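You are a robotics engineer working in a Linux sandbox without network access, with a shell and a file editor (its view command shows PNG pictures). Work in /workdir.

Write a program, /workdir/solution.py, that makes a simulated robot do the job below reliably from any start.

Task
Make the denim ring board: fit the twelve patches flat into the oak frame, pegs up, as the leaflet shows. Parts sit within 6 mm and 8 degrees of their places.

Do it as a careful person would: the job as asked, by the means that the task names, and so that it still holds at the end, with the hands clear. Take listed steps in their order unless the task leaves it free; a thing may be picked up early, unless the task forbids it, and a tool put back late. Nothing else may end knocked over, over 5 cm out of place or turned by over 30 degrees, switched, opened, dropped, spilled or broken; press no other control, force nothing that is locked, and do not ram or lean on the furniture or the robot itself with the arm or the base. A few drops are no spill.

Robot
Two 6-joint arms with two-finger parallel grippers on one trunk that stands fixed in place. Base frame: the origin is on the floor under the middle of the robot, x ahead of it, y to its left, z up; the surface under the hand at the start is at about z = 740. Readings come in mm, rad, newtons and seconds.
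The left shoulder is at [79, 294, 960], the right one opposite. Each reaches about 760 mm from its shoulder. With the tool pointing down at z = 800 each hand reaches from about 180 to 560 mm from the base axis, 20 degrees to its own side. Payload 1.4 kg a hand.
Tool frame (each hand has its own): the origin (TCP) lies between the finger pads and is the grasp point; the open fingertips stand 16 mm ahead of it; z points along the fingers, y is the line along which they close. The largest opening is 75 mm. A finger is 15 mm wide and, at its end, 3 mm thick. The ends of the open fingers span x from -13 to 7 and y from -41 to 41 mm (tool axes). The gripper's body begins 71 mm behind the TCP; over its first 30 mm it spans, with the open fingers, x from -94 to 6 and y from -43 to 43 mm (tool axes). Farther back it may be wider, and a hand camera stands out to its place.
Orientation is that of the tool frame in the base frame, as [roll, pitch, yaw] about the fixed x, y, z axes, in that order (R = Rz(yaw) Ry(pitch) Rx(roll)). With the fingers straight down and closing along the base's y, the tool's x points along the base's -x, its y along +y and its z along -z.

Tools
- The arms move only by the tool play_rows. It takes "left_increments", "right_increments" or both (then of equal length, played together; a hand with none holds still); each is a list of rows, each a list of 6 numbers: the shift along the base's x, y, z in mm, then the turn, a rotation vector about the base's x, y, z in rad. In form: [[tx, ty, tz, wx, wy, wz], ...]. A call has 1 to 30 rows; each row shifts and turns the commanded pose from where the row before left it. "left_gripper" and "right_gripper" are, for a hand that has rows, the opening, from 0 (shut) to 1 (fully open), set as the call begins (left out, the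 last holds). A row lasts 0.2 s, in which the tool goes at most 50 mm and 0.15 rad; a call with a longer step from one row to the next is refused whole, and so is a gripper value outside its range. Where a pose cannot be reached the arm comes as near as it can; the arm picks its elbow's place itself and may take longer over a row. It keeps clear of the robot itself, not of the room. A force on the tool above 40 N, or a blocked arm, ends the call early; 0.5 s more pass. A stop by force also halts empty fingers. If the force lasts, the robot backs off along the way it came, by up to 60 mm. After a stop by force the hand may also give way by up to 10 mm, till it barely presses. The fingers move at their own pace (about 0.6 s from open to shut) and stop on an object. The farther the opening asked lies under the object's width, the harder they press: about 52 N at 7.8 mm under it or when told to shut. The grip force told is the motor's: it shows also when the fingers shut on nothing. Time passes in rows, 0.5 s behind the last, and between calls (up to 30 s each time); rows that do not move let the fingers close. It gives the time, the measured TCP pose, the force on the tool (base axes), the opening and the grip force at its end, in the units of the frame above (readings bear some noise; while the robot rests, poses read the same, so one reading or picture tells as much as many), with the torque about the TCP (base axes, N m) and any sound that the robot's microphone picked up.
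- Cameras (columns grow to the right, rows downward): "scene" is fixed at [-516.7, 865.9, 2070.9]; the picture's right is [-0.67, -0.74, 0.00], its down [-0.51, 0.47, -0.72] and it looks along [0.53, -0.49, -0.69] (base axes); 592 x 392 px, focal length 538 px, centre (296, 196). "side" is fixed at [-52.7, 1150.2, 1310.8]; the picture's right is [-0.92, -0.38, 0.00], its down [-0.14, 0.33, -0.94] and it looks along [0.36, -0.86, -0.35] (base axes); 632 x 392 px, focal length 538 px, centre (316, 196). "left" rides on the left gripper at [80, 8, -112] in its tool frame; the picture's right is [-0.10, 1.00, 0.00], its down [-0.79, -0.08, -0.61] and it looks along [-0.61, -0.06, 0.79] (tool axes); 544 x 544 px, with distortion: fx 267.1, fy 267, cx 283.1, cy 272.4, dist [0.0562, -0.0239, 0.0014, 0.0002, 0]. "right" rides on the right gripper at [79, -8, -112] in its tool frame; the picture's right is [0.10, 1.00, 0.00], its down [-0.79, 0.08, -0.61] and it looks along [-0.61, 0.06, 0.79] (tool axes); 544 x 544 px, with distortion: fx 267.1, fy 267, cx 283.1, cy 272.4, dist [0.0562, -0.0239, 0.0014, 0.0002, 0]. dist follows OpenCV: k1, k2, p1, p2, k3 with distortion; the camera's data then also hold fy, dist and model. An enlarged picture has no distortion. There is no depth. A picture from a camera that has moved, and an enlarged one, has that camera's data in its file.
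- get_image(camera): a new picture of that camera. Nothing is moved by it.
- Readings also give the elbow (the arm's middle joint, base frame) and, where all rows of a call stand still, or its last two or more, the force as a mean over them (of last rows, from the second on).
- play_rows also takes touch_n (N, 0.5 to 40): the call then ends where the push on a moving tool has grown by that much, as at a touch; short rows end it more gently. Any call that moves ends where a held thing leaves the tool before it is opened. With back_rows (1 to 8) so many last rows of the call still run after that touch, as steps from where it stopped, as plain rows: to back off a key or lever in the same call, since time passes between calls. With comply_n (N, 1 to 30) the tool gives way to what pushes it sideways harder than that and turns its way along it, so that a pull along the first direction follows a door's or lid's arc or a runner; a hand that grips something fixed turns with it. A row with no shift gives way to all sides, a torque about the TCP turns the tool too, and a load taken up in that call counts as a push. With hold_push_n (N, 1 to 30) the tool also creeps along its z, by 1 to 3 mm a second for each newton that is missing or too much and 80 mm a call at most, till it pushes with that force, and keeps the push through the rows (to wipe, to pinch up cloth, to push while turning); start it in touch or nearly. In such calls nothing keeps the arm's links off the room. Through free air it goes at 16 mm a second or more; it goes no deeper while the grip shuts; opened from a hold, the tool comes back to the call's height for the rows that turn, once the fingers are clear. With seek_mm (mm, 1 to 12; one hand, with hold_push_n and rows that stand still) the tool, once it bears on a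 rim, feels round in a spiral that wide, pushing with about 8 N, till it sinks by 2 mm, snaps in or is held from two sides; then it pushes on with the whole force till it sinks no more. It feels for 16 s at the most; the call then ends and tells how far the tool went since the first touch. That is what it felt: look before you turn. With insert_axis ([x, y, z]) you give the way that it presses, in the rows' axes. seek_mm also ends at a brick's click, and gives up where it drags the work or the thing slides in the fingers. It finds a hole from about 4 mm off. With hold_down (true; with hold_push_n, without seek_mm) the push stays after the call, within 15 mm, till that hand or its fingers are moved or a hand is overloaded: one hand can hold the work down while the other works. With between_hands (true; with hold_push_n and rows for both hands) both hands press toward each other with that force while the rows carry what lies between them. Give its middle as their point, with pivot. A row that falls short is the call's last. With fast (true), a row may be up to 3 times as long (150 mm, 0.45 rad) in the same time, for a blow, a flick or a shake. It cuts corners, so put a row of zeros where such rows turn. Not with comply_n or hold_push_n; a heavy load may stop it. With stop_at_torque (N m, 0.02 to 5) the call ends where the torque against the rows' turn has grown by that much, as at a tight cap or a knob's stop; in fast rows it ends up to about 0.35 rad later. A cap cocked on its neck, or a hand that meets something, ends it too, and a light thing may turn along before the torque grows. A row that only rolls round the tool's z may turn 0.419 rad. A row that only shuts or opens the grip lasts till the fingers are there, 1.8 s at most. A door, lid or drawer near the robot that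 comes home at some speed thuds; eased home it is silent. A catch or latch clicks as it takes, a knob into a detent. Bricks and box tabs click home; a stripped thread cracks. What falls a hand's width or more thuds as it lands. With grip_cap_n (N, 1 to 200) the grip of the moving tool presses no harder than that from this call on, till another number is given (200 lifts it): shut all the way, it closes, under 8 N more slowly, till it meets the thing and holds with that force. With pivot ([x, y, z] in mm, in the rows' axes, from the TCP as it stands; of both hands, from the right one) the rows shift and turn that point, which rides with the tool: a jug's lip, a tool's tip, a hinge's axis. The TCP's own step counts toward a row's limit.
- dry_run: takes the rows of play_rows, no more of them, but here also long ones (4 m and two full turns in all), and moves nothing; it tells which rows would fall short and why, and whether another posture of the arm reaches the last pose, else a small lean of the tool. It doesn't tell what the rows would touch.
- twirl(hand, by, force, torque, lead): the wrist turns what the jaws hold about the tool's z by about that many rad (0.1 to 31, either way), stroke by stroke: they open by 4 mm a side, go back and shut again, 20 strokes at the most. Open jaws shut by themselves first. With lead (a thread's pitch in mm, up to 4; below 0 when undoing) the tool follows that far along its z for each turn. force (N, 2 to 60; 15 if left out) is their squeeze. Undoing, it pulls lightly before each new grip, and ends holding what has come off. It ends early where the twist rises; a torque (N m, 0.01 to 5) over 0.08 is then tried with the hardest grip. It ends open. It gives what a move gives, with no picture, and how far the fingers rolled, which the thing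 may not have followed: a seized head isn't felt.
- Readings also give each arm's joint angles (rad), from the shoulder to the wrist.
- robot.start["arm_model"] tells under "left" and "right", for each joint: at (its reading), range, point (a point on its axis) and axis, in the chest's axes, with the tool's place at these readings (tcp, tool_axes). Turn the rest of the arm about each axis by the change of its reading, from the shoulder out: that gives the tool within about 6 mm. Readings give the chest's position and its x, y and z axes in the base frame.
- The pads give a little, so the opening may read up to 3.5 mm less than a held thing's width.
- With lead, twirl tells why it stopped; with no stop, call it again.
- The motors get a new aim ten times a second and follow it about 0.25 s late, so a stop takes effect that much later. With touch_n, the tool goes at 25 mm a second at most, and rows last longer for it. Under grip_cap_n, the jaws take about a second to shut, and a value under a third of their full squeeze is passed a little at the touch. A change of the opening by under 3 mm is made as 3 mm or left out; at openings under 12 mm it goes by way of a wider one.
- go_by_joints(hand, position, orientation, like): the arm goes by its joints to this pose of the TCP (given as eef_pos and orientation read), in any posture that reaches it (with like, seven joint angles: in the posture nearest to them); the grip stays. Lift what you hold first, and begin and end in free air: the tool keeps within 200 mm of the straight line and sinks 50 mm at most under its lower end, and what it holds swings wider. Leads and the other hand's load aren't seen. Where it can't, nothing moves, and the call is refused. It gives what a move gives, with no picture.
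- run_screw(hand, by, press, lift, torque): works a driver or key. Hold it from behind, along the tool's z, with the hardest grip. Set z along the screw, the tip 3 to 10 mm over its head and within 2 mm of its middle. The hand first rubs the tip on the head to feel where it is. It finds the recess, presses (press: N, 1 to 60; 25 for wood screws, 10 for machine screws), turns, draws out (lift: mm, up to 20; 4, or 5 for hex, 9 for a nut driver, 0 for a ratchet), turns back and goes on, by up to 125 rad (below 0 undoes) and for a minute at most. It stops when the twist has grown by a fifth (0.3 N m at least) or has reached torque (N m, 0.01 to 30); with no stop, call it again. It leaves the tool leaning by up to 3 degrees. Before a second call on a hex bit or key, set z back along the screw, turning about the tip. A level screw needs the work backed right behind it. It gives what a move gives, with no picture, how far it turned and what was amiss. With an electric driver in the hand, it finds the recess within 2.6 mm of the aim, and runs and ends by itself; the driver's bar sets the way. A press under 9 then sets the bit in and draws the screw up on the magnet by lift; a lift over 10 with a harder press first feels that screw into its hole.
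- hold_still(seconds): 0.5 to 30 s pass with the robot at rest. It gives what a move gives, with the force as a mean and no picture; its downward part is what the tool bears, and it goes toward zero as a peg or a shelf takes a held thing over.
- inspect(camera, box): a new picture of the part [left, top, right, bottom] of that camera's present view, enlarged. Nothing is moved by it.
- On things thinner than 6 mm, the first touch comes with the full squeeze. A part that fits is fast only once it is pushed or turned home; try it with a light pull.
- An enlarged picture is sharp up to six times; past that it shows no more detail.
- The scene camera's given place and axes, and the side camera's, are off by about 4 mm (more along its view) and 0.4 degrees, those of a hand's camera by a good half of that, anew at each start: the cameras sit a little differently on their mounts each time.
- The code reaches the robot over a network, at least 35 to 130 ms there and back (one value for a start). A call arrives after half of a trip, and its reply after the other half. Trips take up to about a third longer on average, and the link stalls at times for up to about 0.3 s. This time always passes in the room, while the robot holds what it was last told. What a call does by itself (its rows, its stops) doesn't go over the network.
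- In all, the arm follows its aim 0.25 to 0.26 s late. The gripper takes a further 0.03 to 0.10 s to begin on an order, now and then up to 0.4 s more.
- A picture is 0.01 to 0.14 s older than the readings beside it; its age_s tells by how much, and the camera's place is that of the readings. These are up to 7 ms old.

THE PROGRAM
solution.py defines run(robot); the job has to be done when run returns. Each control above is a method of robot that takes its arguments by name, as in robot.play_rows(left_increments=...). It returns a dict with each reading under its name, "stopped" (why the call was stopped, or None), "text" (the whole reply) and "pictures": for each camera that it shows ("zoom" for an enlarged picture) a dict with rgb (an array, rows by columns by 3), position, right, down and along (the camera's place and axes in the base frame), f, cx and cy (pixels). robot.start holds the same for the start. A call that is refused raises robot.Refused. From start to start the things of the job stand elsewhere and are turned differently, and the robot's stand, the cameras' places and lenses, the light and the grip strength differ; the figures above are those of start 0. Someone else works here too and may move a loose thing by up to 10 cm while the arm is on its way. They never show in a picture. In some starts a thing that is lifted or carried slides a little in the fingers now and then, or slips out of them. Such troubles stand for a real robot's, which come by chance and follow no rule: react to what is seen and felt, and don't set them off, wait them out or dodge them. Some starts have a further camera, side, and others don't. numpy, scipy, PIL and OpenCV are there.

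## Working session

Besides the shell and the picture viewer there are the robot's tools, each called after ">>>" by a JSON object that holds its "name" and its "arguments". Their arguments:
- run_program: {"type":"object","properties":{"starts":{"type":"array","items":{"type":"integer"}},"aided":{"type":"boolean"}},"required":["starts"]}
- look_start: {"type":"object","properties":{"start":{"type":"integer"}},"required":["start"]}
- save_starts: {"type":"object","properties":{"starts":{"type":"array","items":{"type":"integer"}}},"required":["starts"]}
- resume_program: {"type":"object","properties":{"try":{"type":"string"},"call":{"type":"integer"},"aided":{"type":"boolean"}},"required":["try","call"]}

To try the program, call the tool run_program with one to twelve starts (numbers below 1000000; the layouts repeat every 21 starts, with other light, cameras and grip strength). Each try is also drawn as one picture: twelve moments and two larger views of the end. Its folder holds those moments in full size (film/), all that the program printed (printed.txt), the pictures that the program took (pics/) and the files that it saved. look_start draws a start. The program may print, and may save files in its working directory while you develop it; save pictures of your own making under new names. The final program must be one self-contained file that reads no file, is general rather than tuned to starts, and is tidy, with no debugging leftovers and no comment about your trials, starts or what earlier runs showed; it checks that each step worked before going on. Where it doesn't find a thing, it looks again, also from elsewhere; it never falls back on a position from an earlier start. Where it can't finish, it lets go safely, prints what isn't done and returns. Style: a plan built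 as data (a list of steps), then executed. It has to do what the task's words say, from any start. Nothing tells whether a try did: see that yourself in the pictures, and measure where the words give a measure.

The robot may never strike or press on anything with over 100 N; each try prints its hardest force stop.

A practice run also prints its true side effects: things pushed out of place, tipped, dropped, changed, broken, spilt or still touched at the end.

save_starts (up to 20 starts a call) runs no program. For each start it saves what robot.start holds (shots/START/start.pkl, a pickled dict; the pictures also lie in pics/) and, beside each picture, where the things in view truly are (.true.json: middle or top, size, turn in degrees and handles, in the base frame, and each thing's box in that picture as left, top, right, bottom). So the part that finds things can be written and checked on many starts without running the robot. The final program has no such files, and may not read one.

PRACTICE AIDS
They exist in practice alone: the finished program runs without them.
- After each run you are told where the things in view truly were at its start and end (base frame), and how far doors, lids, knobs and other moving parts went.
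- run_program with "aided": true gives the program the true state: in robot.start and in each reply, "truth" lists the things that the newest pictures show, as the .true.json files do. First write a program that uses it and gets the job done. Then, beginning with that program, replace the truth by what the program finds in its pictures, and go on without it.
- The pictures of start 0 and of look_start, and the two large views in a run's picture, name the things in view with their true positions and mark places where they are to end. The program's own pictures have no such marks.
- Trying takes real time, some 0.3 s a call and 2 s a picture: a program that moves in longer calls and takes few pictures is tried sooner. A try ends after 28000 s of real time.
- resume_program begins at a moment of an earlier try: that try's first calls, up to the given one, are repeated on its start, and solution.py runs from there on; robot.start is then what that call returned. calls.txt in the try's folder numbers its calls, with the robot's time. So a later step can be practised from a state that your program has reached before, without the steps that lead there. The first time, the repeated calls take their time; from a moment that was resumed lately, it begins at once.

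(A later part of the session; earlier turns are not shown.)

```bash
cd /workdir/dev && cat src/40_arm.py src/50_plan.py
```

```text
# ---------------------------------------------------------------- moving

def heading_of(T):
    return np.arctan2(-T[0, 1], T[1, 1])


def between(A, B, step):
    """Poses from A to B, a row apart.  The heading never passes the way back to the robot."""
    a, b = heading_of(A), heading_of(B)
    lean = turn((0, 0, -a)) @ A[:3, :3]
    rest = turn_vector(turn((0, 0, -b)) @ B[:3, :3] @ lean.T)
    way = B[:3, 3] - A[:3, 3]
    rows = max(1, int(np.ceil(max(np.linalg.norm(way) / step, np.hypot(b - a, np.linalg.norm(rest)) / 0.12))))
    return [pose(A[:3, 3] + s * way, turn((0, 0, a + s * (b - a))) @ turn(s * rest) @ lean)
            for s in np.arange(1, rows + 1) / rows]


def offset(A, B):
    """The shift and the turn, both in the base's axes, that take pose A to pose B."""
    return np.r_[B[:3, 3] - A[:3, 3], turn_vector(B[:3, :3] @ A[:3, :3].T)]


def moved(T, six):
    return pose(T[:3, 3] + six[:3], turn(six[3:]) @ T[:3, :3])


class Arm:
    """One arm and its camera.  Poses handed in and out are real ones, not readings."""

    def __init__(self, robot, hand, calibration):
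        self.robot, self.hand, self.calibration = robot, hand, calibration
        self.side, self.linkage = HANDS[hand], calibration.linkages[hand]
        self.note(robot.start)
        self.command = self.read
        self.first_view = View(robot.start["pictures"][hand], hand, self.read, self.opening)
        self.mount = inverse(self.read) @ self.first_view.read

    def note(self, reply):
        angles = reply[f"{self.hand}_orientation"]
        self.read = pose(reply[f"{self.hand}_eef_pos"], Rotation.from_euler("xyz", angles).as_matrix())
        self.opening = reply[f"{self.hand}_grip_width"]

    @property
    def pose(self):
        return self.calibration.real(self.hand, self.read)

    def play(self, commands, opening=None, **options):
        """Send one row for each commanded pose.  Tells whether all of them ran."""
        if opening is not None:
            options[f"{self.hand}_gripper"] = opening / MAX_OPENING
        for first in range(0, len(commands), 30):
            chunk = commands[first:first + 30]
            rows = [offset(a, b).tolist() for a, b in zip([self.command] + chunk, chunk)]
            reply = self.robot.play_rows(**{f"{self.hand}_increments": rows}, **options)
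            self.note(reply)
            self.command = self.read if reply["stopped"] else chunk[-1]
            if reply["stopped"]:
                return False
        return True

    def follow(self, legs, **options):
        """Play straight legs, each a commanded pose and the step (mm a row) at which to go there."""
        commands = [self.command]
        for goal, step in legs:
            commands += between(commands[-1], goal, step)
        return self.play(commands[1:], **options)

    @property
    def lag(self):
        return np.linalg.norm(self.command[:3, 3] - self.read[:3, 3])

    def move(self, *waypoints, step=35.0, **options):
        """Go through free air.  Tells whether the tool got there."""
        for _ in range(2):
            if not self.follow([(self.calibration.to_read(self.hand, T), step) for T in waypoints], **options):
                return False
            if self.lag < 11:
                return True
            # An arm that falls short takes its next rows from where it is.
            self.command, waypoints = self.read, waypoints[-1:]
        return False

    def nudge(self, *shifts, step=1.5):
        """Go slowly through these shifts of the present command."""
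        return self.follow([(shifted(self.command, by), step) for by in shifts])

    def correct(self, miss):
        """Take up a measured miss.  Coming in from above and one side, friction holds back alike each time."""
        goal = moved(self.command, miss)
        return self.follow([(shifted(goal, (0, 5, 22)), 12), (shifted(goal, (0, 0, 10)), 3), (goal, 2)])

    def settle(self, target, tolerance):
        """Go on toward a pose till the readings say that the tool is there, or nearly."""
        for _ in range(4):
            miss = offset(self.pose, target)
            if abs(miss[:3]).max() < tolerance or self.lag > 13:
                break
            if not self.follow([(moved(self.command, 0.8 * miss), 2.0)]):
                return False
        return abs(offset(self.pose, target)[:3]).max() < 4

    def grip(self, opening):
        self.play([self.command], opening)

    @property
    def holds(self):
        return abs(self.opening - 2 * PEG_RADIUS) < 5

    @property
    def sighting(self):
        return Sighting(self.hand, self.read, self.read @ self.mount)

    def view_of(self, picture):
        zoom = picture["f"] / self.first_view.lens[0, 0]
        return View(picture, self.hand, camera_pose(picture) @ inverse(self.mount), self.opening, zoom)

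    def look(self):
        return self.view_of(self.robot.get_image(camera=self.hand)["pictures"][self.hand])

    def look_at(self, points):
        """An enlarged view of these points, given in the camera's axes."""
        pixels, whole = self.first_view.pixels(points), min(self.first_view.blind.shape)
        size = int(np.clip(np.ptp(pixels, axis=0).max(), 110, whole / 2))
        left, top = (int(np.clip(middle - size / 2, 0, whole - size)) for middle in (pixels.min(0) + pixels.max(0)) / 2)
        reply = self.robot.inspect(camera=self.hand, box=[left, top, left + size, top + size])
        return self.view_of(reply["pictures"]["zoom"])


# ---------------------------------------------------------------- choosing grasps

HEADINGS = wrap(ANGLES)
TILTS = np.r_[5:45:5, 43:68:3] * DEG
STEEPEST_IN_FRAME = 44 * DEG
CARRY = 62.0
OPEN = 38.0
HAND_POINTS = np.array([(x, side * y, z) for side in (1, -1) for x, y, z in [
    (3, 23, 14), (-9, 23, 14), (7, 27, -5), (-22, 30, -18), (4, 36, -35), (4, 50, -66), (-94, 52, -66),
    (4, 52, -100), (4, 17, -66), (-94, 17, -66), (-45, 52, -66)]])
CAMERA_POINT, CAMERA_RADIUS = np.array([80.0, 0, -112]), 17.0
TRUNK_BEAM = rectangle((175, 430)), 135

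Carry = namedtuple("Carry", "cost hand heading tilt goal")


def grasp_pose(heading, tilt):
    """The tool at the peg of a patch that lies at the origin.  A flat hand pinches it at the very tips."""
    flat = np.clip((tilt - 45 * DEG) / (12 * DEG), 0, 1)
    R = tool_turn(heading, tilt)
    return pose((28 + 4 * flat) * UP - R @ (-2.5 + flat, 0, 4 + 6 * flat), R)


GRASPS = np.array([[grasp_pose(heading, tilt) for tilt in TILTS] for heading in HEADINGS])


class Ground:
    """A top view of the table: where it was seen bare, and how high things stand on it."""

    CELL, CORNER, SHAPE = 4.0, np.array([0.0, -900.0]), (450, 275)

    def __init__(self):
        self.bare = np.zeros(self.SHAPE, np.uint8)
        rows, columns = np.indices(self.SHAPE)
        self.places = self.CORNER + self.CELL * np.stack([columns, rows], -1)

    def cells(self, points):
        return np.int32(np.round((np.asarray(points)[..., :2] - self.CORNER) / self.CELL))

    def at(self, raster, points):
        cells = self.cells(points)
        return raster[np.clip(cells[..., 1], 0, self.SHAPE[0] - 1), np.clip(cells[..., 0], 0, self.SHAPE[1] - 1)]

    def note(self, view, camera, table):
        other = cv2.morphologyEx(np.uint8(~materials(view)[2]), cv2.MORPH_CLOSE, np.ones((9, 9), np.uint8))
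        points = apply(inverse(camera), at_height(self.places.reshape(-1, 2), table))
        near = np.linalg.norm(points, axis=1) < 3 * (camera[2, 3] - table)
        self.bare |= (view.clear(points, other) & near).reshape(self.SHAPE)

    def clear_round(self, place, radius):
        """Count a known thing's surroundings as bare: the thing itself is drawn where it lies."""
        cv2.circle(self.bare, self.cells(place).tolist(), int(radius / self.CELL), 1, -1)

    def heights(self, frame, patches):
        """Over the table.  What was never seen bare rises away from the robot, as the leaflet does."""
        known = cv2.fillPoly(self.bare.copy(), [self.cells(apply(frame, at_height(rectangle(FRAME_OUT) * 1.22, 0)))], 1)
        strange = cv2.morphologyEx(1 - known, cv2.MORPH_OPEN, np.ones((5, 5), np.uint8))
        strange = cv2.morphologyEx(strange, cv2.MORPH_CLOSE, np.ones((19, 19), np.uint8))
        column = np.arange(self.SHAPE[1])
        depth = self.CELL * (column - np.maximum.accumulate(np.where(strange, 0, column), 1))
        heights = np.float32(strange * np.where(self.places[..., 0] > 400, np.minimum(30 + 1.3 * depth, 280), 30))
        bodies = [TRUNK_BEAM, (apply(frame, at_height(rectangle(FRAME_OUT) + rectangle((12, 12)), 0)), RIM)]
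        for patch in patches:
            rise = patch.pose[2, 3] - frame[2, 3]
            bodies += [(patch.corners(patch.pose), rise + THICK), (apply(patch.pose, PEG_BODY[:8]), rise + PEG_TOP)]
        for outline, top in bodies:
            heights = np.maximum(heights, cv2.fillPoly(np.zeros_like(heights), [self.cells(outline)], float(top)))
        return heights

    def widened(self, heights, by):
        size = 2 * round(by / self.CELL) + 1
        return cv2.dilate(heights, cv2.getStructuringElement(cv2.MORPH_ELLIPSE, (size, size)))


class Planner:
    """Picks hand, heading and tilt for a carry, with the table as it is but for some patches."""

    def __init__(self, calibration, ground, patches):
        self.calibration, self.ground = calibration, ground
        self.heights = ground.heights(calibration.frame, patches)
        self.round_hand, self.round_camera = ground.widened(self.heights, 8), ground.widened(self.heights, 28)

    def clearance(self, tools):
        """How far the hand, and its camera, stay above things at one or many tool poses."""
        points = tools[..., None, :3, 3] + HAND_POINTS @ np.swapaxes(tools[..., :3, :3], -1, -2)
        camera = tools[..., :3, 3] + tools[..., :3, :3] @ CAMERA_POINT
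        hand = (points[..., 2] - self.ground.at(self.round_hand, points)).min(-1)
        camera = camera[..., 2] - CAMERA_RADIUS - self.ground.at(self.round_camera, camera)
        return hand - self.calibration.table, camera - self.calibration.table

    def costs(self, hand, place, steepest=np.inf):
        """How awkward it is to hold a patch at this place, for each heading and tilt."""
        low, high = GRASPS.copy(), GRASPS.copy()
        low[..., :3, 3] += place
        high[..., :3, 3] += (*place[:2], self.calibration.table + CARRY)
        slack, margin = np.minimum(self.calibration.room(hand, low), self.calibration.room(hand, high))
        above, camera = self.clearance(low)
        way = place - self.calibration.linkages[hand].base
        aside = wrap(HEADINGS - np.arctan2(way[1], way[0]))[:, None]
        cost = (((TILTS - 15 * DEG) / (22 * DEG)) ** 2 + (aside / (80 * DEG)) ** 2 + 4 * np.exp(-slack / 7)
                + 4 * np.exp(-margin / 0.1) + 3 * np.exp(-np.maximum(camera, -5) / 6))
        fine = (slack > 5) & (margin > 0.07) & (above > 2) & (camera > -4) & (TILTS < steepest)
        return np.where(fine, cost, np.inf)

    def direct(self, patch, goal):
        """The best carry straight into the frame."""
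        steps = round(wrap(yaw_of(goal) - yaw_of(patch.pose)) / ANGLES[1])
        carries = []
        for hand in HANDS:
            ends = self.costs(hand, patch.pose[:3, 3]), self.costs(hand, goal[:3, 3], STEEPEST_IN_FRAME)
            total = ends[0] + np.roll(ends[1], -steps, 0)
            heading, tilt = np.unravel_index(total.argmin(), total.shape)
            carries.append(Carry(total.min(), hand, HEADINGS[heading], TILTS[tilt], goal))
        return min(carries, key=lambda carry: carry.cost)

    def staged(self, patch, goal, away_from=None):
        """The best carry to a free spot from which the patch can go into the frame; the cost is of both."""
        free = self.ground.widened(self.heights, 60) == 0
        spots = self.ground.places[::10, ::10][free[::10, ::10]]
        spots = spots[(spots[:, 0] > 240) & (spots[:, 0] < 620) & (abs(spots[:, 1]) < 560)]
        if away_from is not None:
            spots = spots[np.linalg.norm(spots - away_from[:2], axis=1) > 240]
        rolls = (np.arange(len(ANGLES))[:, None] + np.arange(len(ANGLES))) % len(ANGLES)
        steps = round(wrap(yaw_of(goal) - yaw_of(patch.pose)) / ANGLES[1])
        starts = {hand: self.costs(hand, patch.pose[:3, 3]) for hand in HANDS}
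        ends = {hand: self.costs(hand, goal[:3, 3], STEEPEST_IN_FRAME)[rolls] for hand in HANDS}
        best = Carry(np.inf, None, 0, 0, None)
        for spot in at_height(spots, self.calibration.table):
            there = {hand: self.costs(hand, spot) for hand in HANDS}
            onward = np.min([(there[hand] + ends[hand]).min((1, 2)) for hand in HANDS], 0)
            onward = onward[(steps - np.arange(len(ANGLES))) % len(ANGLES)]
            onward += (np.linalg.norm(spot - patch.pose[:3, 3]) + np.linalg.norm(spot - goal[:3, 3])) / 600
            for hand in HANDS:
                total = starts[hand] + there[hand][rolls] + onward[:, None, None]
                by, heading, tilt = np.unravel_index(total.argmin(), total.shape)
                if total.min() < best.cost:
                    lying = flat_pose(*spot, yaw_of(patch.pose) + ANGLES[by])
                    best = Carry(total.min(), hand, HEADINGS[heading], TILTS[tilt], lying)
        return best

    def carry(self, patch, goal):
        direct = self.direct(patch, goal)
        return direct if direct.cost < 6 else min(direct, self.staged(patch, goal), key=lambda carry: carry.cost)

    def vantage(self, hand, point, aside, distance, least_tilt=10):
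        """A tool pose from which the point is seen above the fingers, or None."""
        way = point - self.calibration.linkages[hand].base
        for tilt in np.arange(least_tilt, 52, 3) * DEG:
            R = tool_turn(np.arctan2(way[1], way[0]) + aside, tilt)
            T = pose(point - R @ (CAMERA_POINT + distance * np.array([-0.3, 0, 0.954])), R)
            slack, margin = self.calibration.room(hand, T)
            if slack > 8 and margin > 0.08 and min(self.clearance(T)) > 35:
                return T
        return None


def gaps(outlines, walls):
    """The gap from each of many outlines to each wall, a convex polygon; below zero they overlap."""
    normals, found = outward(outlines[0]), []
    for wall in walls:
        own = (wall @ normals.T).min(0) - dot(outlines, normals)
        other = (outlines @ outward(wall).T).min(1) - dot(wall, outward(wall))
        found.append(np.maximum(own.max(1), other.max(1)))
    return np.array(found).T


def way_in(patch, neighbours):
    """Where, on the board, to lower a patch with room all round, how much room that is, and where to slide it."""
    x, y = FRAME_IN
    rim = [rectangle((20, 200)) + (side * (x + 20), 0) for side in (1, -1)]
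    rim += [rectangle((200, 20)) + (0, side * (y + 20)) for side in (1, -1)]
    shifts = np.array(list(itertools.product(np.arange(-9, 9.1, 0.2), repeat=2)))
    gap = gaps(patch.outline + patch.home + shifts[:, None], rim + neighbours).min(1)
    off = np.linalg.norm(shifts, axis=1)
    entry = (np.minimum(gap, 4.5) - 0.02 * off).argmax()
    # Packed toward the far right corner, the patches leave all the slack to the last of a row.
    packed = shifts @ (1, 1) - 50 * np.maximum(min(0, gap.max()) - gap, 0) - 10 * np.maximum(off - 4, 0)
    return patch.home + shifts[entry], gap[entry], patch.home + shifts[packed.argmax()]
```

```bash
cd /workdir/dev && cat src/60_job.py hook.py build.sh
```

```text
# ---------------------------------------------------------------- the job

# Hand poses (x, y outward, z, heading outward and tilt in degrees) that look over the table.
PARKED = (270, 430, 1000, 25, 0)
SURVEY = [(330, 450, 1030, 35, 10), (520, 380, 1000, 10, 20), (350, 310, 1040, 0, 8),
          (500, 210, 1000, -10, 20), (380, 120, 1030, -20, 10), (320, 110, 980, -40, 0)]
# Views of the frame that calibrate an arm: heading aside (degrees), distance, least tilt.
ROUND_FRAME = [(0, 380, 10), (-50, 340, 15), (0, 300, 35), (45, 340, 15), (0, 270, 10)]
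# Cloth grips, so a patch is pushed home against one side at a time: how far past its place to aim.
PUSHES = [(6, -2), (1, 6), (6, 1), (1, 5), (1, 1)]


class Trouble(Exception):
    """Something did not work; the message says what was seen or felt."""


def stance(arm, x, y, z, heading, tilt):
    return pose((x, arm.side * y, z), tool_turn(arm.side * heading * DEG, tilt * DEG))


class Workshop:
    """The robot, what it knows of the table, and its skills."""

    def __init__(self, robot):
        self.calibration = Calibration({hand: Linkage(hand, robot.start) for hand in HANDS})
        self.arms = {hand: Arm(robot, hand, self.calibration) for hand in HANDS}
        self.patches = leaflet_patches()
        self.ground = Ground()
        self.views = []
        self.working = None

    # Getting about

    def use(self, hand):
        """One arm works at a time; the other waits at its side."""
        if self.working not in (None, self.arms[hand]):
            self.park()
        self.working = self.arms[hand]
        return self.working

    def park(self):
        arm, self.working = self.working, None
        if arm is not None:
            self.travel(arm, stance(arm, *PARKED))

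    def travel(self, arm, goal, **options):
        """Move through free air, and beside the leaflet only straight in and out."""
        limit = self.calibration.frame[0, 3] + FRAME_OUT[1] - 30
        waypoints = [goal]
        if self.calibration.sightings and abs(goal[1, 3] - arm.pose[1, 3]) > 30:
            waypoints = [shifted(T, (limit - T[0, 3], 0, 0)) for T in (arm.pose, goal) if T[0, 3] > limit] + [goal]
        return arm.move(*waypoints, **options)

    def planner(self, *but):
        known = [patch for patch in self.patches if patch.pose is not None and patch not in but]
        return Planner(self.calibration, self.ground, known)

    def place_of(self, patch):
        return self.calibration.frame @ flat_pose(*patch.home, FLOOR)

    def on_board(self, T):
        return inverse(self.calibration.frame) @ T

    # Looking

    def take_stock(self):
        """Look over the whole table with both hands."""
        for arm in self.arms.values():
            arm.move(stance(arm, *PARKED))
        for hand in HANDS:
            arm = self.use(hand)
            for entry in SURVEY:
                arm.move(stance(arm, *entry))
                self.views.append(arm.look())
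            self.calibration.shift_camera(hand, camera_shift(self.views[-len(SURVEY):]))
            trace_log("shift", self.calibration.state[self.calibration.part(hand)][10:13])

    def find_frame(self):
        candidates = [(view.cut(outline).mean(), view, rough) for view in self.views
                      for outline, rough in frame_outlines(view, self.calibration.camera(view))]
        for _, view, rough in sorted(candidates, key=lambda entry: entry[0]):
            self.calibration.begin(rough)
            if fit_frame(view, self.calibration, search=True):
                return
        raise Trouble("the frame is not to be seen")

    def calibrate(self):
        """Each hand looks at the frame from several sides."""
        self.ground.bare[:] = 1
        planner = self.planner()
        for hand in reversed(HANDS):
            arm = self.use(hand)
            for aside, distance, tilt in ROUND_FRAME:
                T = planner.vantage(hand, self.calibration.frame[:3, 3], aside * DEG, distance, tilt)
                if T is not None and arm.move(T):
                    self.views.append(arm.look())
            views = [view for view in self.views if view.hand == hand]
            missed = [view for view in views[len(SURVEY):] + views[:len(SURVEY)]
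                      if not fit_frame(view, self.calibration, search=True)]
            missed = [view for view in missed if not fit_frame(view, self.calibration, search=True)]
            if len(views) - len(missed) < 3:
                raise Trouble(f"the {hand} camera doesn't make out the frame")
        self.calibration.fix_frame()
        self.ground.bare[:] = 0
        for view in self.views:
            self.ground.note(view, self.calibration.camera(view), self.calibration.table)

    def recognise(self, views):
        """Tell which loose patch each piece of cloth in these views is, and note where it lies."""
        found = [blob for view in views for blob in cloth_blobs(view, self.calibration.camera(view), self.calibration)]
        groups = []
        for blob in sorted(found, key=lambda blob: blob.grain):
            group = next((group for group in groups if np.linalg.norm(group[0].middle - blob.middle) < 25), None)
            if group is None:
                groups.append([blob])
            elif blob.grain < 1.5 * group[0].grain:
                group.append(blob)
        loose = [patch for patch in self.patches if not patch.fitted]
        cost, poses = np.zeros((len(groups), len(loose))), {}
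        for (g, group), (p, patch) in itertools.product(enumerate(groups), enumerate(loose)):
            matches = [resemblance(blob, patch, self.calibration.table) for blob in group]
            cost[g, p] = np.median([match[0] for match in matches]) + 0.5 * group[0].grain
            poses[g, p] = min(matches[:2], key=lambda match: match[0])[1]
            if patch.pose is not None and np.linalg.norm(patch.pose[:2, 3] - group[0].middle) > 25:
                cost[g, p] += 1.5
        seen = []
        for g, p in zip(*linear_sum_assignment(np.minimum(cost, 14))):
            if cost[g, p] < 14:
                loose[p].pose = poses[g, p]
                self.ground.clear_round(poses[g, p][:3, 3], 60)
                seen.append(loose[p])
        return seen

    def find_patches(self):
        self.recognise(self.views)
        for patch in self.patches:
            if patch.pose is None:
                self.search(patch)

    def search(self, patch):
        """Look for a patch, first round where it last was, then all over the table."""
        last, patch.pose = patch.pose, None
        points = [(x, y) for y in (0, 250, -250, 480, -480) for x in (330, 520, 720)]
        if last is not None:
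            points = [last[:2, 3]] * 2 + sorted(points, key=lambda point: np.linalg.norm(point - last[:2, 3]))
        for number, point in enumerate(at_height(points, self.calibration.table)):
            hand = "left" if point[1] > 0 else "right"
            if self.working is not None and abs(point[1]) < 120:
                hand = self.working.hand
            for aside in (0,) if last is None or number != 1 else (40, -40):
                T = self.planner().vantage(hand, point, aside * DEG, 340)
                if T is not None and self.travel(self.use(hand), T, opening=0):
                    if patch in self.recognise([self.working.look()]):
                        return
        raise Trouble(f"the {patch.name} is not to be seen")

    def pegs_mask(self, view, camera, but):
        mask = view.blind.copy()
        for patch in self.patches:
            if patch.pose is not None and patch is not but:
                view.hide(mask, apply(inverse(camera) @ patch.pose, PEG_BODY), 3)
        return mask

    def camera_at_frame(self, view, patch, seen):
        """The camera's pose as the frame's edges give it.  The patch, at `seen` in the camera, may hide some."""
        mask = self.pegs_mask(view, self.calibration.camera(view), patch)
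        view.hide(mask, apply(seen, PEG_BODY), 4)
        if self.on_board(self.calibration.camera(view) @ seen)[2, 3] > FLOOR + 4:
            view.hide(mask, apply(seen, prism(patch.outline, 0, THICK)), 4)
        fit = fit_frame(view, self.calibration, mask)
        camera = self.calibration.camera(view) if fit is None else self.calibration.frame @ inverse(fit.pose)
        # A patch that is as good as on the floor is on it, which pins down its distance.
        ray = (camera @ seen - camera)[:3, 3]
        rise = self.on_board(camera @ seen)[2, 3] - FLOOR
        return shifted(camera, -ray * rise / ray[2]) if -3 < rise < 1.2 else camera

    def spot(self, arm, patch, shift=4.0, rise=1.0, yaw=4 * DEG, lean=0.3 * DEG):
        """Look closely at a patch that lies about where it was.  Gives its pose in the camera, or None."""
        camera = self.calibration.camera(arm.sighting)
        expected = inverse(camera) @ patch.pose
        view = arm.look_at(apply(expected, at_height(grown(patch.outline, 4 + 2 * shift), THICK)))
        prior = self.calibration.doubt(view, False) + spread_about(expected, shift, rise, yaw, lean)
        return fit_patch(view, patch, expected, prior, self.pegs_mask(view, camera, patch))

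    def in_hand(self, arm, patch, held):
        """The held patch's pose in the tool's axes, as it shows now."""
        mount = self.calibration.mount(arm.sighting)
        expected = inverse(mount) @ held
        view = arm.look_at(apply(expected, at_height(grown(patch.outline, 9), THICK)))
        for size in (1, 4):
            prior = spread_about(expected @ pose(28 * UP), 2 * size, 2 * size, 3 * size * DEG, 3 * size * DEG)
            seen = fit_patch(view, patch, expected, prior, view.blind)
            if seen is not None:
                trace_log("held", patch, None, mount @ seen)
                return mount @ seen
        raise Trouble("the patch doesn't show in the hand")

    # Handling

    def lifted(self, T, patch_pose):
        return shifted(T, (self.calibration.table + CARRY - patch_pose[2, 3]) * UP)

    def pick(self, patch, carry):
        """Take a patch by its peg and lift it.  Gives its pose in the tool's axes, or None if it had moved."""
        arm = self.use(carry.hand)
        held = inverse(grasp_pose(carry.heading - yaw_of(patch.pose), carry.tilt))
        if not self.travel(arm, self.lifted(patch.pose @ inverse(held), patch.pose), opening=OPEN):
            raise Trouble("the arm was stopped on its way")
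        planned, seen = patch.pose, self.spot(arm, patch)
        if seen is None:
            if patch not in self.recognise([arm.look()]):
                self.search(patch)
            return None
        patch.pose = self.calibration.camera(arm.sighting) @ seen
        if np.linalg.norm(patch.pose[:2, 3] - planned[:2, 3]) > 15 or abs(wrap(yaw_of(patch.pose) - yaw_of(planned))) > 12 * DEG:
            return None
        held = inverse(grasp_pose(carry.heading - yaw_of(patch.pose), carry.tilt))
        target = patch.pose @ inverse(held)
        there = arm.move(shifted(target, 30 * UP), shifted(target, 4 * UP), step=10) and arm.settle(target, 1.2)
        trace_log("at peg", arm, target)
        if there:
            arm.grip(0)
            held = inverse(arm.pose) @ patch.pose
            held[:3, 3] -= (0, apply(held, 28 * UP)[1], 0)
        arm.move(self.lifted(target, patch.pose), step=15)
        if not (there and arm.holds):
            raise Trouble(f"the fingers missed the peg (opening {arm.opening:.0f} mm)")
        return held

    def carry_to(self, arm, patch, held, goal):
        self.travel(arm, self.lifted(goal @ inverse(held), goal), step=25)
        self.check_hold(arm, patch, held)

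    def check_hold(self, arm, patch, held):
        patch.pose = arm.pose @ held
        if not arm.holds:
            raise Trouble("the patch slipped out of the fingers")

    def let_go(self, arm, patch):
        arm.grip(OPEN)
        arm.move(self.lifted(arm.pose, patch.pose), step=12)

    def set_aside(self, arm, patch, held, goal):
        """Lay the held patch on a free spot of the table."""
        self.carry_to(arm, patch, held, goal)
        target = shifted(goal @ inverse(held), UP)
        arm.move(shifted(target, 4 * UP), step=10)
        arm.settle(target, 1.5)
        self.check_hold(arm, patch, held)
        patch.pose = flat_pose(*patch.pose[:2, 3], self.calibration.table, yaw_of(patch.pose))
        self.let_go(arm, patch)

    def sight(self, arm, patch, held):
        """See the tool, and so the held patch, against the frame.  Gives the tool's pose."""
        self.check_hold(arm, patch, held)
        view = arm.look()
        back = inverse(self.calibration.mount(view))
        tool = self.camera_at_frame(view, patch, back @ held) @ back
        patch.pose = tool @ held
        trace_log("sight", patch, self.on_board(patch.pose), arm)
        return tool

    def highest_corner(self, patch):
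        """How far the patch's underside stands above the frame's floor, at the most."""
        return patch.corners(self.on_board(patch.pose))[:, 2].max() - FLOOR

    def line_up(self, arm, patch, held, above, tolerance):
        """Bring the held patch level over its way in."""
        tool = self.sight(arm, patch, held)
        for _ in range(4):
            arm.correct(offset(tool, above @ inverse(held)))
            tool = self.sight(arm, patch, held)
            miss = patch.corners(patch.pose) - patch.corners(above)
            if np.linalg.norm(miss[:, :2], axis=1).max() < tolerance and np.ptp(miss[:, 2]) < 2.5:
                break

    def lower(self, arm, patch, held, above):
        """Let the patch sink into the frame; if it lands on an edge, ease it round its way in.

        Gives its pose in the tool's axes, and whether it is in.
        """
        arm.nudge((self.calibration.table + FLOOR - patch.pose[2, 3]) * UP, step=2)
        for attempt in range(3):
            held = self.in_hand(arm, patch, held)
            self.sight(arm, patch, held)
            if self.highest_corner(patch) < 6.5 or attempt == 2:
                return held, self.highest_corner(patch) < 6.5
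            miss = (above - patch.pose)[:3, 3] * (1, 1, 0)
            arm.nudge(*[1.5 * miss + (3 + attempt) * np.r_[way, 0] for way in FAN[::6]], miss, step=2)

    def insert(self, arm, patch, held):
        """Lower the held patch into the frame beside its place, slide it home and let go."""
        frame = self.calibration.frame
        neighbours = [other.corners(self.on_board(other.pose))[:, :2] for other in self.patches if other.fitted]
        entry, room, home = way_in(patch, neighbours)
        trace_log("way", entry - patch.home, home - patch.home, room)
        above = frame @ flat_pose(*entry, RIM + 8)
        self.carry_to(arm, patch, held, above)
        held = self.in_hand(arm, patch, held)
        for _ in range(4):
            self.line_up(arm, patch, held, above, max(0.9, 0.55 * room))
            held, sunk = self.lower(arm, patch, held, above)
            if sunk:
                break
            arm.nudge(25 * UP, step=5)
            held = self.in_hand(arm, patch, held)
        else:
            raise Trouble("the patch keeps catching on an edge")
        slide = apply(frame, (*home, FLOOR)) - patch.pose[:3, 3]
        arm.nudge(*[slide + frame[:3, :3] @ (*beyond, 0) for beyond in PUSHES], step=2)
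        self.check_hold(arm, patch, held)
        self.let_go(arm, patch)
        patch.pose = frame @ flat_pose(*home, FLOOR)

    def inspect_seat(self, arm, patch):
        """Look whether a patch in the frame lies flat at its place."""
        seen = self.spot(arm, patch, 2.0, 2.0, 2 * DEG, 2 * DEG)
        if seen is None:
            return False
        patch.pose = self.camera_at_frame(arm.look(), patch, seen) @ seen
        lying = self.on_board(patch.pose)
        trace_log("seat", patch, lying, arm)
        return (np.linalg.norm(lying[:2, 3] - patch.home) < 5.5 and abs(yaw_of(lying)) < 5 * DEG
                and self.highest_corner(patch) < 3)

    def make_room(self, patch):
        """Move the loose patches that are in the way of the hand's only approach to this one."""
        others = [other for other in self.patches if other is not patch and not other.fitted and other.pose is not None]
        carry = self.planner(patch, *others).carry(patch, self.place_of(patch))
        if carry.cost == np.inf:
            raise Trouble("no hand reaches it")
        tool = shifted(grasp_pose(carry.heading, carry.tilt), patch.pose[:3, 3])
        other = min(others, key=lambda other: min(self.planner(patch, *set(others) - {other}).clearance(tool)))
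        return other, self.planner(other).staged(other, self.place_of(other), patch.pose[:3, 3])

    def fit(self, patch):
        """Bring one patch to its place, by way of a free spot if one grasp won't do."""
        goal, trouble = self.place_of(patch), "too many tries"
        for _ in range(10):
            if patch.pose is None:
                self.search(patch)
            moving, carry = patch, self.planner(patch).carry(patch, goal)
            if carry.cost == np.inf:
                moving, carry = self.make_room(patch)
            if carry.cost == np.inf:
                raise Trouble("the way to it can't be cleared")
            trace_log("carry", moving, carry, carry.goal is goal)
            try:
                held = self.pick(moving, carry)
                if held is None:
                    continue
                if carry.goal is not goal:
                    self.set_aside(self.working, moving, held, carry.goal)
                    continue
                self.insert(self.working, patch, held)
                patch.fitted = self.inspect_seat(self.working, patch)
                if patch.fitted:
                    return
                trouble = "it doesn't lie flat at its place"
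            except Trouble as error:
                trouble = str(error)
                trace_log("trouble", moving, trouble)
                if moving.pose is None:
                    raise
                self.let_go(self.working, moving)
        raise Trouble(trouble)


Step = namedtuple("Step", "name action arguments")


def make_plan(shop):
    return [Step("look over the table", shop.take_stock, ()),
            Step("find the frame", shop.find_frame, ()),
            Step("calibrate the arms", shop.calibrate, ()),
            Step("find the patches", shop.find_patches, ()),
            *[Step(f"fit the {patch.name}", shop.fit, (patch,)) for patch in shop.patches]]


def run(robot):
    shop = Workshop(robot)
    plan = make_plan(shop)
    for number, step in enumerate(plan):
        try:
            step.action(*step.arguments)
        except Trouble as trouble:
            print(f"Could not {step.name}: {trouble}.")
            print("Not done:", "; ".join(step.name for step in plan[number:]))
            break
    else:
        print("All twelve patches lie flat at their places.")
    shop.park()


# ======== dev hook
import pickle, time, traceback
np.set_printoptions(precision=2, suppress=True, linewidth=200)
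class Tap:
    def __init__(s, r):
        s.r, s.start, s.Refused, s.log = r, r.start, r.Refused, []
        s.keep("start", {}, r.start)
    def keep(s, name, kw, rep):
        d = dict(rep); d["pictures"] = {k: {a: b for a, b in p.items() if a != "rgb"} for k, p in (rep.get("pictures") or {}).items()}
        s.log.append((name, kw, d)); s.last = rep
        if "truth" in rep: s.truth = rep["truth"]
    def __getattr__(s, name):
        def call(**kw):
            try: rep = getattr(s.r, name)(**kw)
            except s.Refused as e:
                s.log.append((name, kw, {"refused": str(e)})); raise
            s.keep(name, kw, rep)
            if rep.get("stopped"): trace_log("STOP", rep["stopped"])
            return rep
        return call
OUT = open("trace.txt", "w")
def f1(a): return "[" + " ".join("%.1f" % x for x in np.ravel(a)) + "]"
def true_pose(patch):
    SIZES = [(69,47),(77,54),(71,58),(57,63),(53,84),(69,76),(79,67),(77,56),(67,52),(75,56),(79,62),(57,65)]
    a, b = SIZES[11 - patch.row * 4 - patch.column]
    for t in getattr(TAP, "truth", None) or []:
        if "denim patch" in t["name"] and abs(t["size"][0] - a) + abs(t["size"][1] - b) < 1.5: return t
def trace_log(kind, *a):
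    s = ""
    if kind == "fit":
        if a[1].share > .9: return
        s = "share %.2f n %d" % (a[1].share, a[1].count)
    elif kind == "frame":
        if a[0].share > .8: return
        s = "share %.2f n %d" % (a[0].share, a[0].count)
    elif kind == "held": s = "peg " + f1(apply(a[2], 28 * UP)) + " axis " + f1(a[2][:3, 2] / DEG)
    elif kind in ("sight", "seat"):
        s = f1(a[1][:3, 3] - [*a[0].home, FLOOR]) + f1(turn_vector(a[1][:3, :3]) / DEG)
        t = true_pose(a[0])
        if t:
            fr = [x for n, k, r in TAP.log for x in r.get("truth") or [] if x["name"] == "oak frame"][0]
            q = apply(inverse(flat_pose(*fr["centre"], fr["yaw"] * DEG)), t["centre"])[:2] - a[0].home - (a[0].outline.min(0) + a[0].outline.max(0)) / 2
            s += " TRUE" + f1([*q, t["foot_top_z"][0] - 740, t["foot_top_z"][1] - 740, t["yaw"] - fr["yaw"], t["tilt"]])
    elif kind == "at peg": s = f1(offset(a[1], a[0].pose)[:3])
    elif kind == "way": s = f1(a[0]) + f1(a[1]) + f1(a[2])
    elif kind == "carry": s = "%s #%d cost %.1f %s hd %.0f tilt %.0f from %s to %s" % (a[0].colour, a[0].row * 4 + a[0].column, a[1].cost, a[1].hand, a[1].heading / DEG, a[1].tilt / DEG, f1([*a[0].pose[:3, 3], yaw_of(a[0].pose) / DEG]), "frame" if a[2] else f1(a[1].goal[:2, 3]))
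    else: s = " ".join(getattr(x, "name", None) or str(x) for x in a)
    print(len(TAP.log) - 1, kind, s, file=OUT, flush=True)
    if kind == "trouble": print(len(TAP.log) - 1, kind, s)
_run = run
def run(robot):
    global TAP
    TAP = Tap(robot); t0 = time.process_time()
    try: _run(TAP)
    except Exception: traceback.print_exc()
    finally:
        pickle.dump(TAP.log, open("log.pk", "wb")); print("calls", len(TAP.log) - 1, "cpu", round(time.process_time() - t0))
#!/bin/sh
# build.sh [extra files]: src + extras -> solution.py
cd /workdir/dev; cat src/*.py "$@" > ../solution.py; python3 -m py_compile ../solution.py && wc -l ../solution.py
```

```bash
cd /workdir && ls runs/012_start9 | head -20 && cut -c1-170 runs/012_start9/trace.txt | head -90
```

```text
calls.txt
film
film.png
log.pk
pics
printed.txt
solution.py
trace.txt
14 shift [ 0.33 -0.02  0.83]
27 shift [ 1.34  3.42 -2.06]
37 frame share 0.00 n 0
37 frame share 0.00 n 0
48 frame share 0.00 n 0
48 frame share 0.00 n 0
48 carry grey #0 cost 1.9 right hd 60 tilt 35 from [323.5 247.8 739.9 -60.0] to frame
54 at peg [0.4 -0.2 -0.5]
56 way [-4.0 -3.4][0.6 1.0][4.6]
58 held peg [-4.1 -0.6 1.5] axis [-32.7 -0.1 -47.0]
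59 sight [-4.9 -2.4 56.3][0.4 -0.4 -0.4] TRUE[-5.0 -4.2 65.0 103.0 0.0 1.0]
61 sight [-3.6 -4.5 18.7][-0.1 -0.1 0.1] TRUE[-4.0 -6.2 28.0 65.0 0.0 0.0]
63 held peg [-4.1 -0.6 1.4] axis [-32.6 -0.1 -47.1]
64 sight [-4.0 -2.0 0.0][0.2 0.2 0.2] TRUE[-4.0 -4.2 9.0 47.0 0.0 0.0]
69 seat [0.1 1.7 0.0][-0.1 0.1 0.1] TRUE[-0.0 0.8 9.0 46.0 0.0 0.0]
69 carry cream #1 cost 7.5 right hd -5 tilt 49 from [725.7 -334.6 739.9 170.0] to [600.0 -260.0]
71 fit share 0.88 n 67
71 carry cream #1 cost 7.0 right hd -10 tilt 49 from [717.1 -347.1 744.1 167.0] to [600.0 -260.0]
76 at peg [0.8 0.6 -0.5]
85 carry cream #1 cost 1.2 right hd -25 tilt 30 from [599.8 -259.5 739.9 -152.8] to frame
89 at peg [-0.0 0.8 -0.1]
91 way [-1.8 -3.4][1.6 1.0][4.5]
93 held peg [-4.3 -0.7 3.3] axis [-28.4 -0.2 -49.7]
94 sight [-3.6 0.5 54.1][0.7 0.0 0.1] TRUE[-3.3 0.2 62.0 100.0 0.0 1.0]
96 sight [-4.5 -3.8 18.6][-0.3 0.2 0.4] TRUE[-4.3 -4.8 28.0 65.0 0.0 0.0]
98 sight [-2.2 -5.8 17.3][0.0 0.1 0.4] TRUE[-1.3 -6.8 27.0 64.0 0.0 0.0]
100 sight [-3.3 -1.8 17.0][0.1 0.4 0.1] TRUE[-2.3 -2.8 27.0 64.0 0.0 0.0]
102 held peg [-4.3 -0.8 3.3] axis [-28.5 -0.2 -49.7]
103 sight [-2.0 -2.3 0.0][0.2 0.3 -0.3] TRUE[-2.3 -2.8 9.0 46.0 -1.0 0.0]
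108 seat [0.6 1.7 0.0][0.1 0.2 0.0] TRUE[1.7 1.2 9.0 46.0 0.0 0.0]
108 carry dark #2 cost 1.1 left hd 30 tilt 30 from [505.7 474.6 739.9 -25.0] to frame
114 at peg [-0.6 -0.7 -0.2]
116 way [-4.2 -3.4][1.8 1.0][4.6]
118 held peg [-4.1 0.0 2.5] axis [-28.5 0.0 -49.7]
119 sight [-5.1 0.1 54.8][-0.0 -0.1 0.7] TRUE[-5.7 -1.0 64.0 101.0 1.0 0.0]
121 sight [-4.8 -4.1 17.3][-0.5 0.3 -0.7] TRUE[-4.7 -6.0 26.0 64.0 0.0 1.0]
123 held peg [-4.1 -0.0 2.5] axis [-28.6 -0.0 -49.7]
124 sight [-3.6 -3.7 0.0][-0.5 0.4 -0.7] TRUE[-4.7 -6.0 10.0 48.0 -1.0 1.0]
129 seat [3.0 1.4 0.0][-0.4 -0.2 -0.7] TRUE[3.3 1.0 9.0 46.0 0.0 0.0]
129 carry pale #3 cost 6.4 right hd -15 tilt 40 from [657.8 -496.7 739.9 -20.0] to [360.0 180.0]
134 at peg [0.5 1.0 1.0]
142 carry pale #3 cost 1.3 left hd 40 tilt 25 from [359.9 179.5 739.9 5.1] to frame
147 at peg [0.5 -0.8 0.8]
149 way [3.2 -9.0][3.8 1.0][3.9]
151 held peg [-4.1 -0.1 4.2] axis [-24.3 0.0 -51.9]
152 sight [7.1 -9.0 53.9][0.3 0.4 -0.3] TRUE[6.0 -9.8 63.0 101.0 0.0 1.0]
154 sight [0.1 -7.3 19.2][-0.2 -0.0 -0.2] TRUE[-1.0 -7.8 29.0 66.0 0.0 0.0]
156 sight [3.2 -8.2 18.6][0.1 -0.5 0.3] TRUE[2.0 -8.8 28.0 66.0 1.0 0.0]
158 held peg [-4.1 -0.1 4.2] axis [-24.3 0.0 -51.9]
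159 sight [3.0 -9.1 0.0][-0.1 -0.6 0.3] TRUE[3.0 -10.8 9.0 46.0 1.0 0.0]
164 seat [7.2 -0.9 0.0][-0.2 -0.2 -0.2] TRUE[6.0 -0.8 9.0 46.0 0.0 0.0]
164 carry pale #3 cost 0.5 left hd -25 tilt 25 from [577.2 62.0 748.9 -89.9] to frame
169 at peg [-0.7 -0.2 -0.8]
171 way [3.2 -9.0][3.8 1.0][3.9]
173 held peg [-4.0 -0.0 3.2] axis [-24.4 0.1 -51.9]
174 sight [3.9 -8.6 48.8][-1.2 0.1 -0.2] TRUE[4.0 -10.8 58.0 96.0 0.0 1.0]
176 sight [3.5 -7.1 22.9][0.8 -0.2 -0.1] TRUE[4.0 -9.8 33.0 71.0 0.0 1.0]
178 held peg [-4.1 -0.0 3.2] axis [-24.4 0.1 -51.8]
179 sight [4.0 -6.1 1.2][0.9 -0.2 -0.1] TRUE[4.0 -8.8 11.0 49.0 0.0 1.0]
184 seat [6.0 -0.8 0.0][-0.3 -0.5 -0.3] TRUE[7.0 -1.8 9.0 46.0 0.0 0.0]
184 carry pale #3 cost 0.5 left hd -25 tilt 25 from [577.3 63.3 748.9 -90.0] to frame
191 at peg [-0.8 0.4 -2.0]
193 way [3.2 -9.0][3.8 1.0][3.9]
195 held peg [-5.1 -0.1 1.6] axis [-24.2 -0.0 -52.0]
196 sight [4.8 -7.3 50.4][-0.8 0.1 -0.3] TRUE[5.0 -9.8 60.0 98.0 0.0 1.0]
198 sight [3.7 -7.9 23.5][0.6 -0.4 -0.3] TRUE[4.0 -10.8 34.0 71.0 0.0 1.0]
200 held peg [-5.1 -0.1 1.6] axis [-24.2 0.0 -51.9]
201 sight [3.6 -8.4 0.0][0.5 -0.3 -0.2] TRUE[4.0 -11.8 9.0 47.0 0.0 1.0]
206 seat [6.6 0.1 0.0][-0.2 -0.7 -0.5] TRUE[7.0 -0.8 9.0 46.0 0.0 0.0]
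206 carry pale #3 cost 0.5 left hd -25 tilt 25 from [578.1 62.7 748.9 -90.2] to frame
212 at peg [-0.1 -0.9 -0.8]
214 way [3.2 -9.0][3.8 1.0][3.9]
216 held peg [-2.7 -0.1 2.7] axis [-24.3 0.0 -51.9]
217 sight [4.0 -10.5 44.8][-0.8 0.1 -0.0] TRUE[4.0 -12.8 55.0 92.0 0.0 1.0]
219 sight [4.7 -8.7 25.4][0.3 -0.2 -0.2] TRUE[5.0 -10.8 35.0 73.0 0.0 1.0]
221 held peg [-2.7 -0.1 2.6] axis [-24.3 0.1 -51.9]
222 sight [5.7 -6.2 0.0][0.4 -0.3 -0.0] TRUE[6.0 -8.8 10.0 48.0 0.0 1.0]
227 seat [7.4 2.1 0.0][-0.3 -0.6 -0.4] TRUE[8.0 1.2 9.0 46.0 0.0 0.0]
227 carry pale #3 cost 0.6 left hd -25 tilt 25 from [580.2 61.9 748.9 -90.0] to frame
234 at peg [-0.9 0.3 -0.7]
236 way [3.2 -9.0][3.8 1.0][3.9]
238 held peg [-4.3 -0.1 3.8] axis [-24.4 0.0 -51.8]
239 sight [4.4 -8.9 47.4][-1.0 -0.1 0.0] TRUE[4.0 -11.8 57.0 94.0 0.0 1.0]
241 sight [4.1 -6.2 25.2][0.8 -0.0 -0.1] TRUE[4.0 -8.8 35.0 73.0 0.0 1.0]
243 sight [3.4 -8.6 17.2][0.1 0.1 -0.1] TRUE[4.0 -10.8 27.0 65.0 0.0 1.0]
245 held peg [-4.3 -0.1 3.9] axis [-24.4 0.0 -51.8]
246 sight [3.6 -8.8 0.0][0.1 0.1 -0.0] TRUE[4.0 -11.8 10.0 48.0 0.0 1.0]
251 seat [8.1 1.7 0.0][-0.3 -0.6 -0.4] TRUE[9.0 1.2 9.0 46.0 0.0 0.0]
251 carry pale #3 cost 0.6 left hd -25 tilt 25 from [579.8 61.2 748.9 -90.1] to frame
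258 at peg [-1.1 0.0 -2.9]
```

```bash
cd /workdir && cat dev/edit.py dev/replay.py dev/t13.py dev/mont.py; ls runs/012_start9/film; ls runs/012_start9/pics | wc -l
```

```text
def sub(f,*pairs):
    s=open(f).read()
    for a,b in pairs:
        assert s.count(a)==1,(f,a,s.count(a));s=s.replace(a,b)
    open(f,'w').write(s)
def between(f,a,b,new):
    s=open(f).read();i=s.index(a);j=s.index(b,i) if b else len(s);open(f,'w').write(s[:i]+new+s[j:])
from core import *
class End(Exception): pass
class Replay:
    class Refused(Exception): pass
    def __init__(s,log,upto=10**9):
        s.log=log;s.i=0;s.upto=upto;s.start=s.fill(log[0][2])
    def fill(s,rep): return {**rep,'pictures':{k:withrgb(p) for k,p in rep.get('pictures',{}).items()}}
    def __getattr__(s,name):
        def call(**kw):
            if s.i+1>=len(s.log) or s.i+1>s.upto: raise End()
            s.i+=1;n,k,rep=s.log[s.i];assert n==name,(s.i,n,name)
            return s.fill(rep)
        return call
SIZES = [(69,47),(77,54),(71,58),(57,63),(53,84),(69,76),(79,67),(77,56),(67,52),(75,56),(79,62),(57,65)]
def truth_of(truth,patch):
    a,b=SIZES[11-patch.row*4-patch.column]
    for t in truth or []:
        if "denim patch" in t["name"] and abs(t["size"][0]-a)+abs(t["size"][1]-b)<1.5: return t
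def setup(run):
    """Workshop after calibration and recognition, from a run's first calls"""
    import core
    core.trace_log=lambda *a:None
    log=loadrun(run);r=Replay(log);shop=Workshop(r)
    for step in make_plan(shop)[:4]: step.action(*step.arguments)
    return log,shop,r
from replay import *
import sys
log=pickle.load(open('/workdir/runs/'+sys.argv[1]+'/log.pk','rb'));a,b=int(sys.argv[2]),int(sys.argv[3])
cmd={h:toolT(log[0][2],h) for h in HANDS}
for i,(n,k,r) in enumerate(log):
    if n!='play_rows' or 'refused' in r: continue
    for h in HANDS:
        if h+'_increments' in k:
            before=cmd[h]
            for row in k[h+'_increments']: cmd[h]=moved(cmd[h],np.array(row))
            if a<=i<=b: print(i,h[0],len(k[h+'_increments']),'dcmd',offset(before,cmd[h])*[1,1,1,57,57,57],'lag',offset(cmd[h],toolT(r,h))*[1,1,1,57,57,57],np.array(r[h+'_contact_force']),r[h+'_grip_width'])
            if r['stopped']: cmd[h]=toolT(r,h)
import sys,pickle,numpy as np,cv2
from PIL import Image
def load(f):
    if f.endswith('.pkl'):
        d=pickle.load(open(f,'rb')); return list(d['pictures'].values())[0]['rgb']
    return np.array(Image.open(f).convert('RGB'))
def mont(ims,cols,out='/workdir/tmp/m.png',scale=1,labels=None):
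    ims=[cv2.resize(i,None,fx=scale,fy=scale,interpolation=cv2.INTER_AREA if scale<1 else cv2.INTER_CUBIC) for i in ims]
    H=max(i.shape[0] for i in ims); W=max(i.shape[1] for i in ims); R=-(-len(ims)//cols)
    M=np.zeros((R*H,cols*W,3),np.uint8)
    for k,im in enumerate(ims):
        im=im.copy()
        if labels: cv2.putText(im,labels[k],(4,16),0,.5,(255,0,0),1)
        M[(k//cols)*H:(k//cols)*H+im.shape[0],(k%cols)*W:(k%cols)*W+im.shape[1]]=im
    Image.fromarray(M).save(out)
if __name__=='__main__':
    cols=int(sys.argv[1]); sc=float(sys.argv[2]); fs=sys.argv[3:]
    mont([load(f) for f in fs],cols,scale=sc,labels=[f.split('/')[-1][:-4] for f in fs])
00_0s.png
01_24s.png
02_52s.png
03_76s.png
04_99s.png
05_127s.png
06_161s.png
07_207s.png
08_263s.png
09_308s.png
10_382s.png
11_448s.png
264
```

```bash
cd /workdir && ls tmp | head -60; ls runs; ls runs/001*/pics | head -30
```

```text
calib.pkl
calib2.pkl
cells.npy
left_0.png
left_1.png
left_2.png
m.png
m2.png
rect.npy
right_0.png
right_1.png
right_2.png
scene_0.png
scene_1.png
scene_2.png
shape.pk
side_0.png
side_1.png
side_2.png
sight.pk
z.pk
z2.pk
002_start1
003_start1
004_start1
004_start11
004_start2
004_start9
005_start11
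005_start9
006_start0
006_start10
006_start13
006_start14
006_start17
006_start2
006_start7
006_start9
007_start10
007_start13
007_start14
007_start2
007_start7
007_start9
008_start9
009_start10
010_start9
011_start9
012_start9ls: cannot access 'runs/001*/pics': No such file or directory
```

```bash
cd /workdir && ls runs/002_start1/pics runs/003_start1/pics | head -70
```

```text
runs/002_start1/pics:
000_left.json
000_left.png
000_right.json
000_right.png
000_scene.json
000_scene.png
000_side.json
000_side.png
001_zoom.json
001_zoom.png
002_zoom.json
002_zoom.png
003_zoom.json
003_zoom.png
005_left.json
005_left.png
006_zoom.json
006_zoom.png
009_left.json
009_left.png
010_zoom.json
010_zoom.png

runs/003_start1/pics:
000_left.json
000_left.png
000_right.json
000_right.png
000_scene.json
000_scene.png
000_side.json
000_side.png
004_zoom.json
004_zoom.png
005_zoom.json
005_zoom.png
006_zoom.json
006_zoom.png
007_zoom.json
007_zoom.png
008_zoom.json
008_zoom.png
009_zoom.json
009_zoom.png
010_zoom.json
010_zoom.png
011_zoom.json
011_zoom.png
012_zoom.json
012_zoom.png
013_zoom.json
013_zoom.png
014_zoom.json
014_zoom.png
015_zoom.json
015_zoom.png
016_zoom.json
016_zoom.png
017_zoom.json
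017_zoom.png
018_zoom.json
018_zoom.png
019_zoom.json
019_zoom.png
023_right.json
023_right.png
024_zoom.json
024_zoom.png
026_right.json
```

View /workdir/runs/012_start9/film.png

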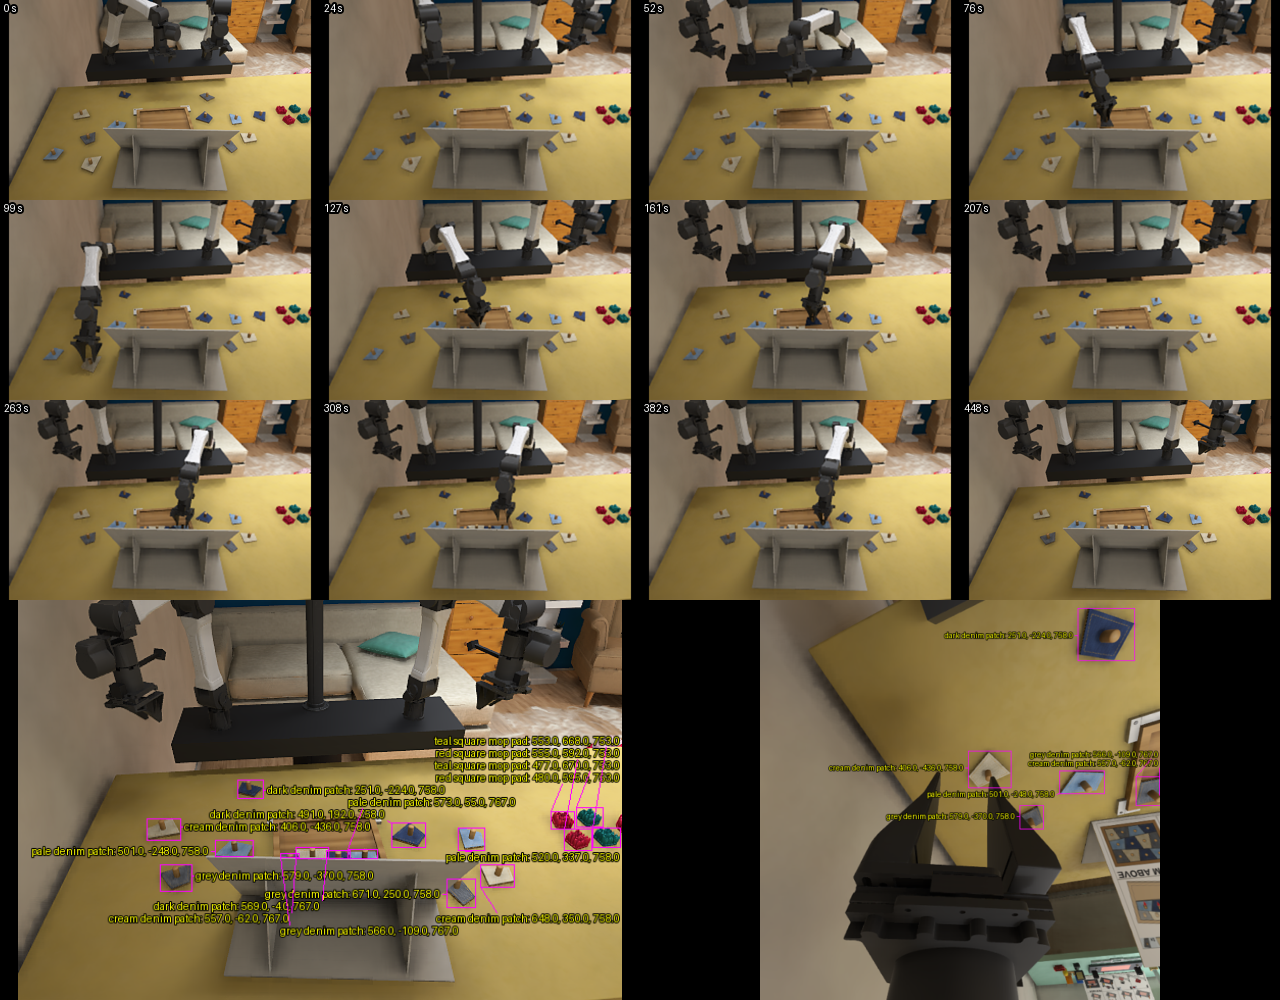

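```bash
cd /workdir && python3 dev/mont.py 2 1 runs/002_start1/pics/005_left.png runs/002_start1/pics/006_zoom.png runs/002_start1/pics/009_left.png runs/002_start1/pics/010_zoom.png
```

```text
(no output)
```

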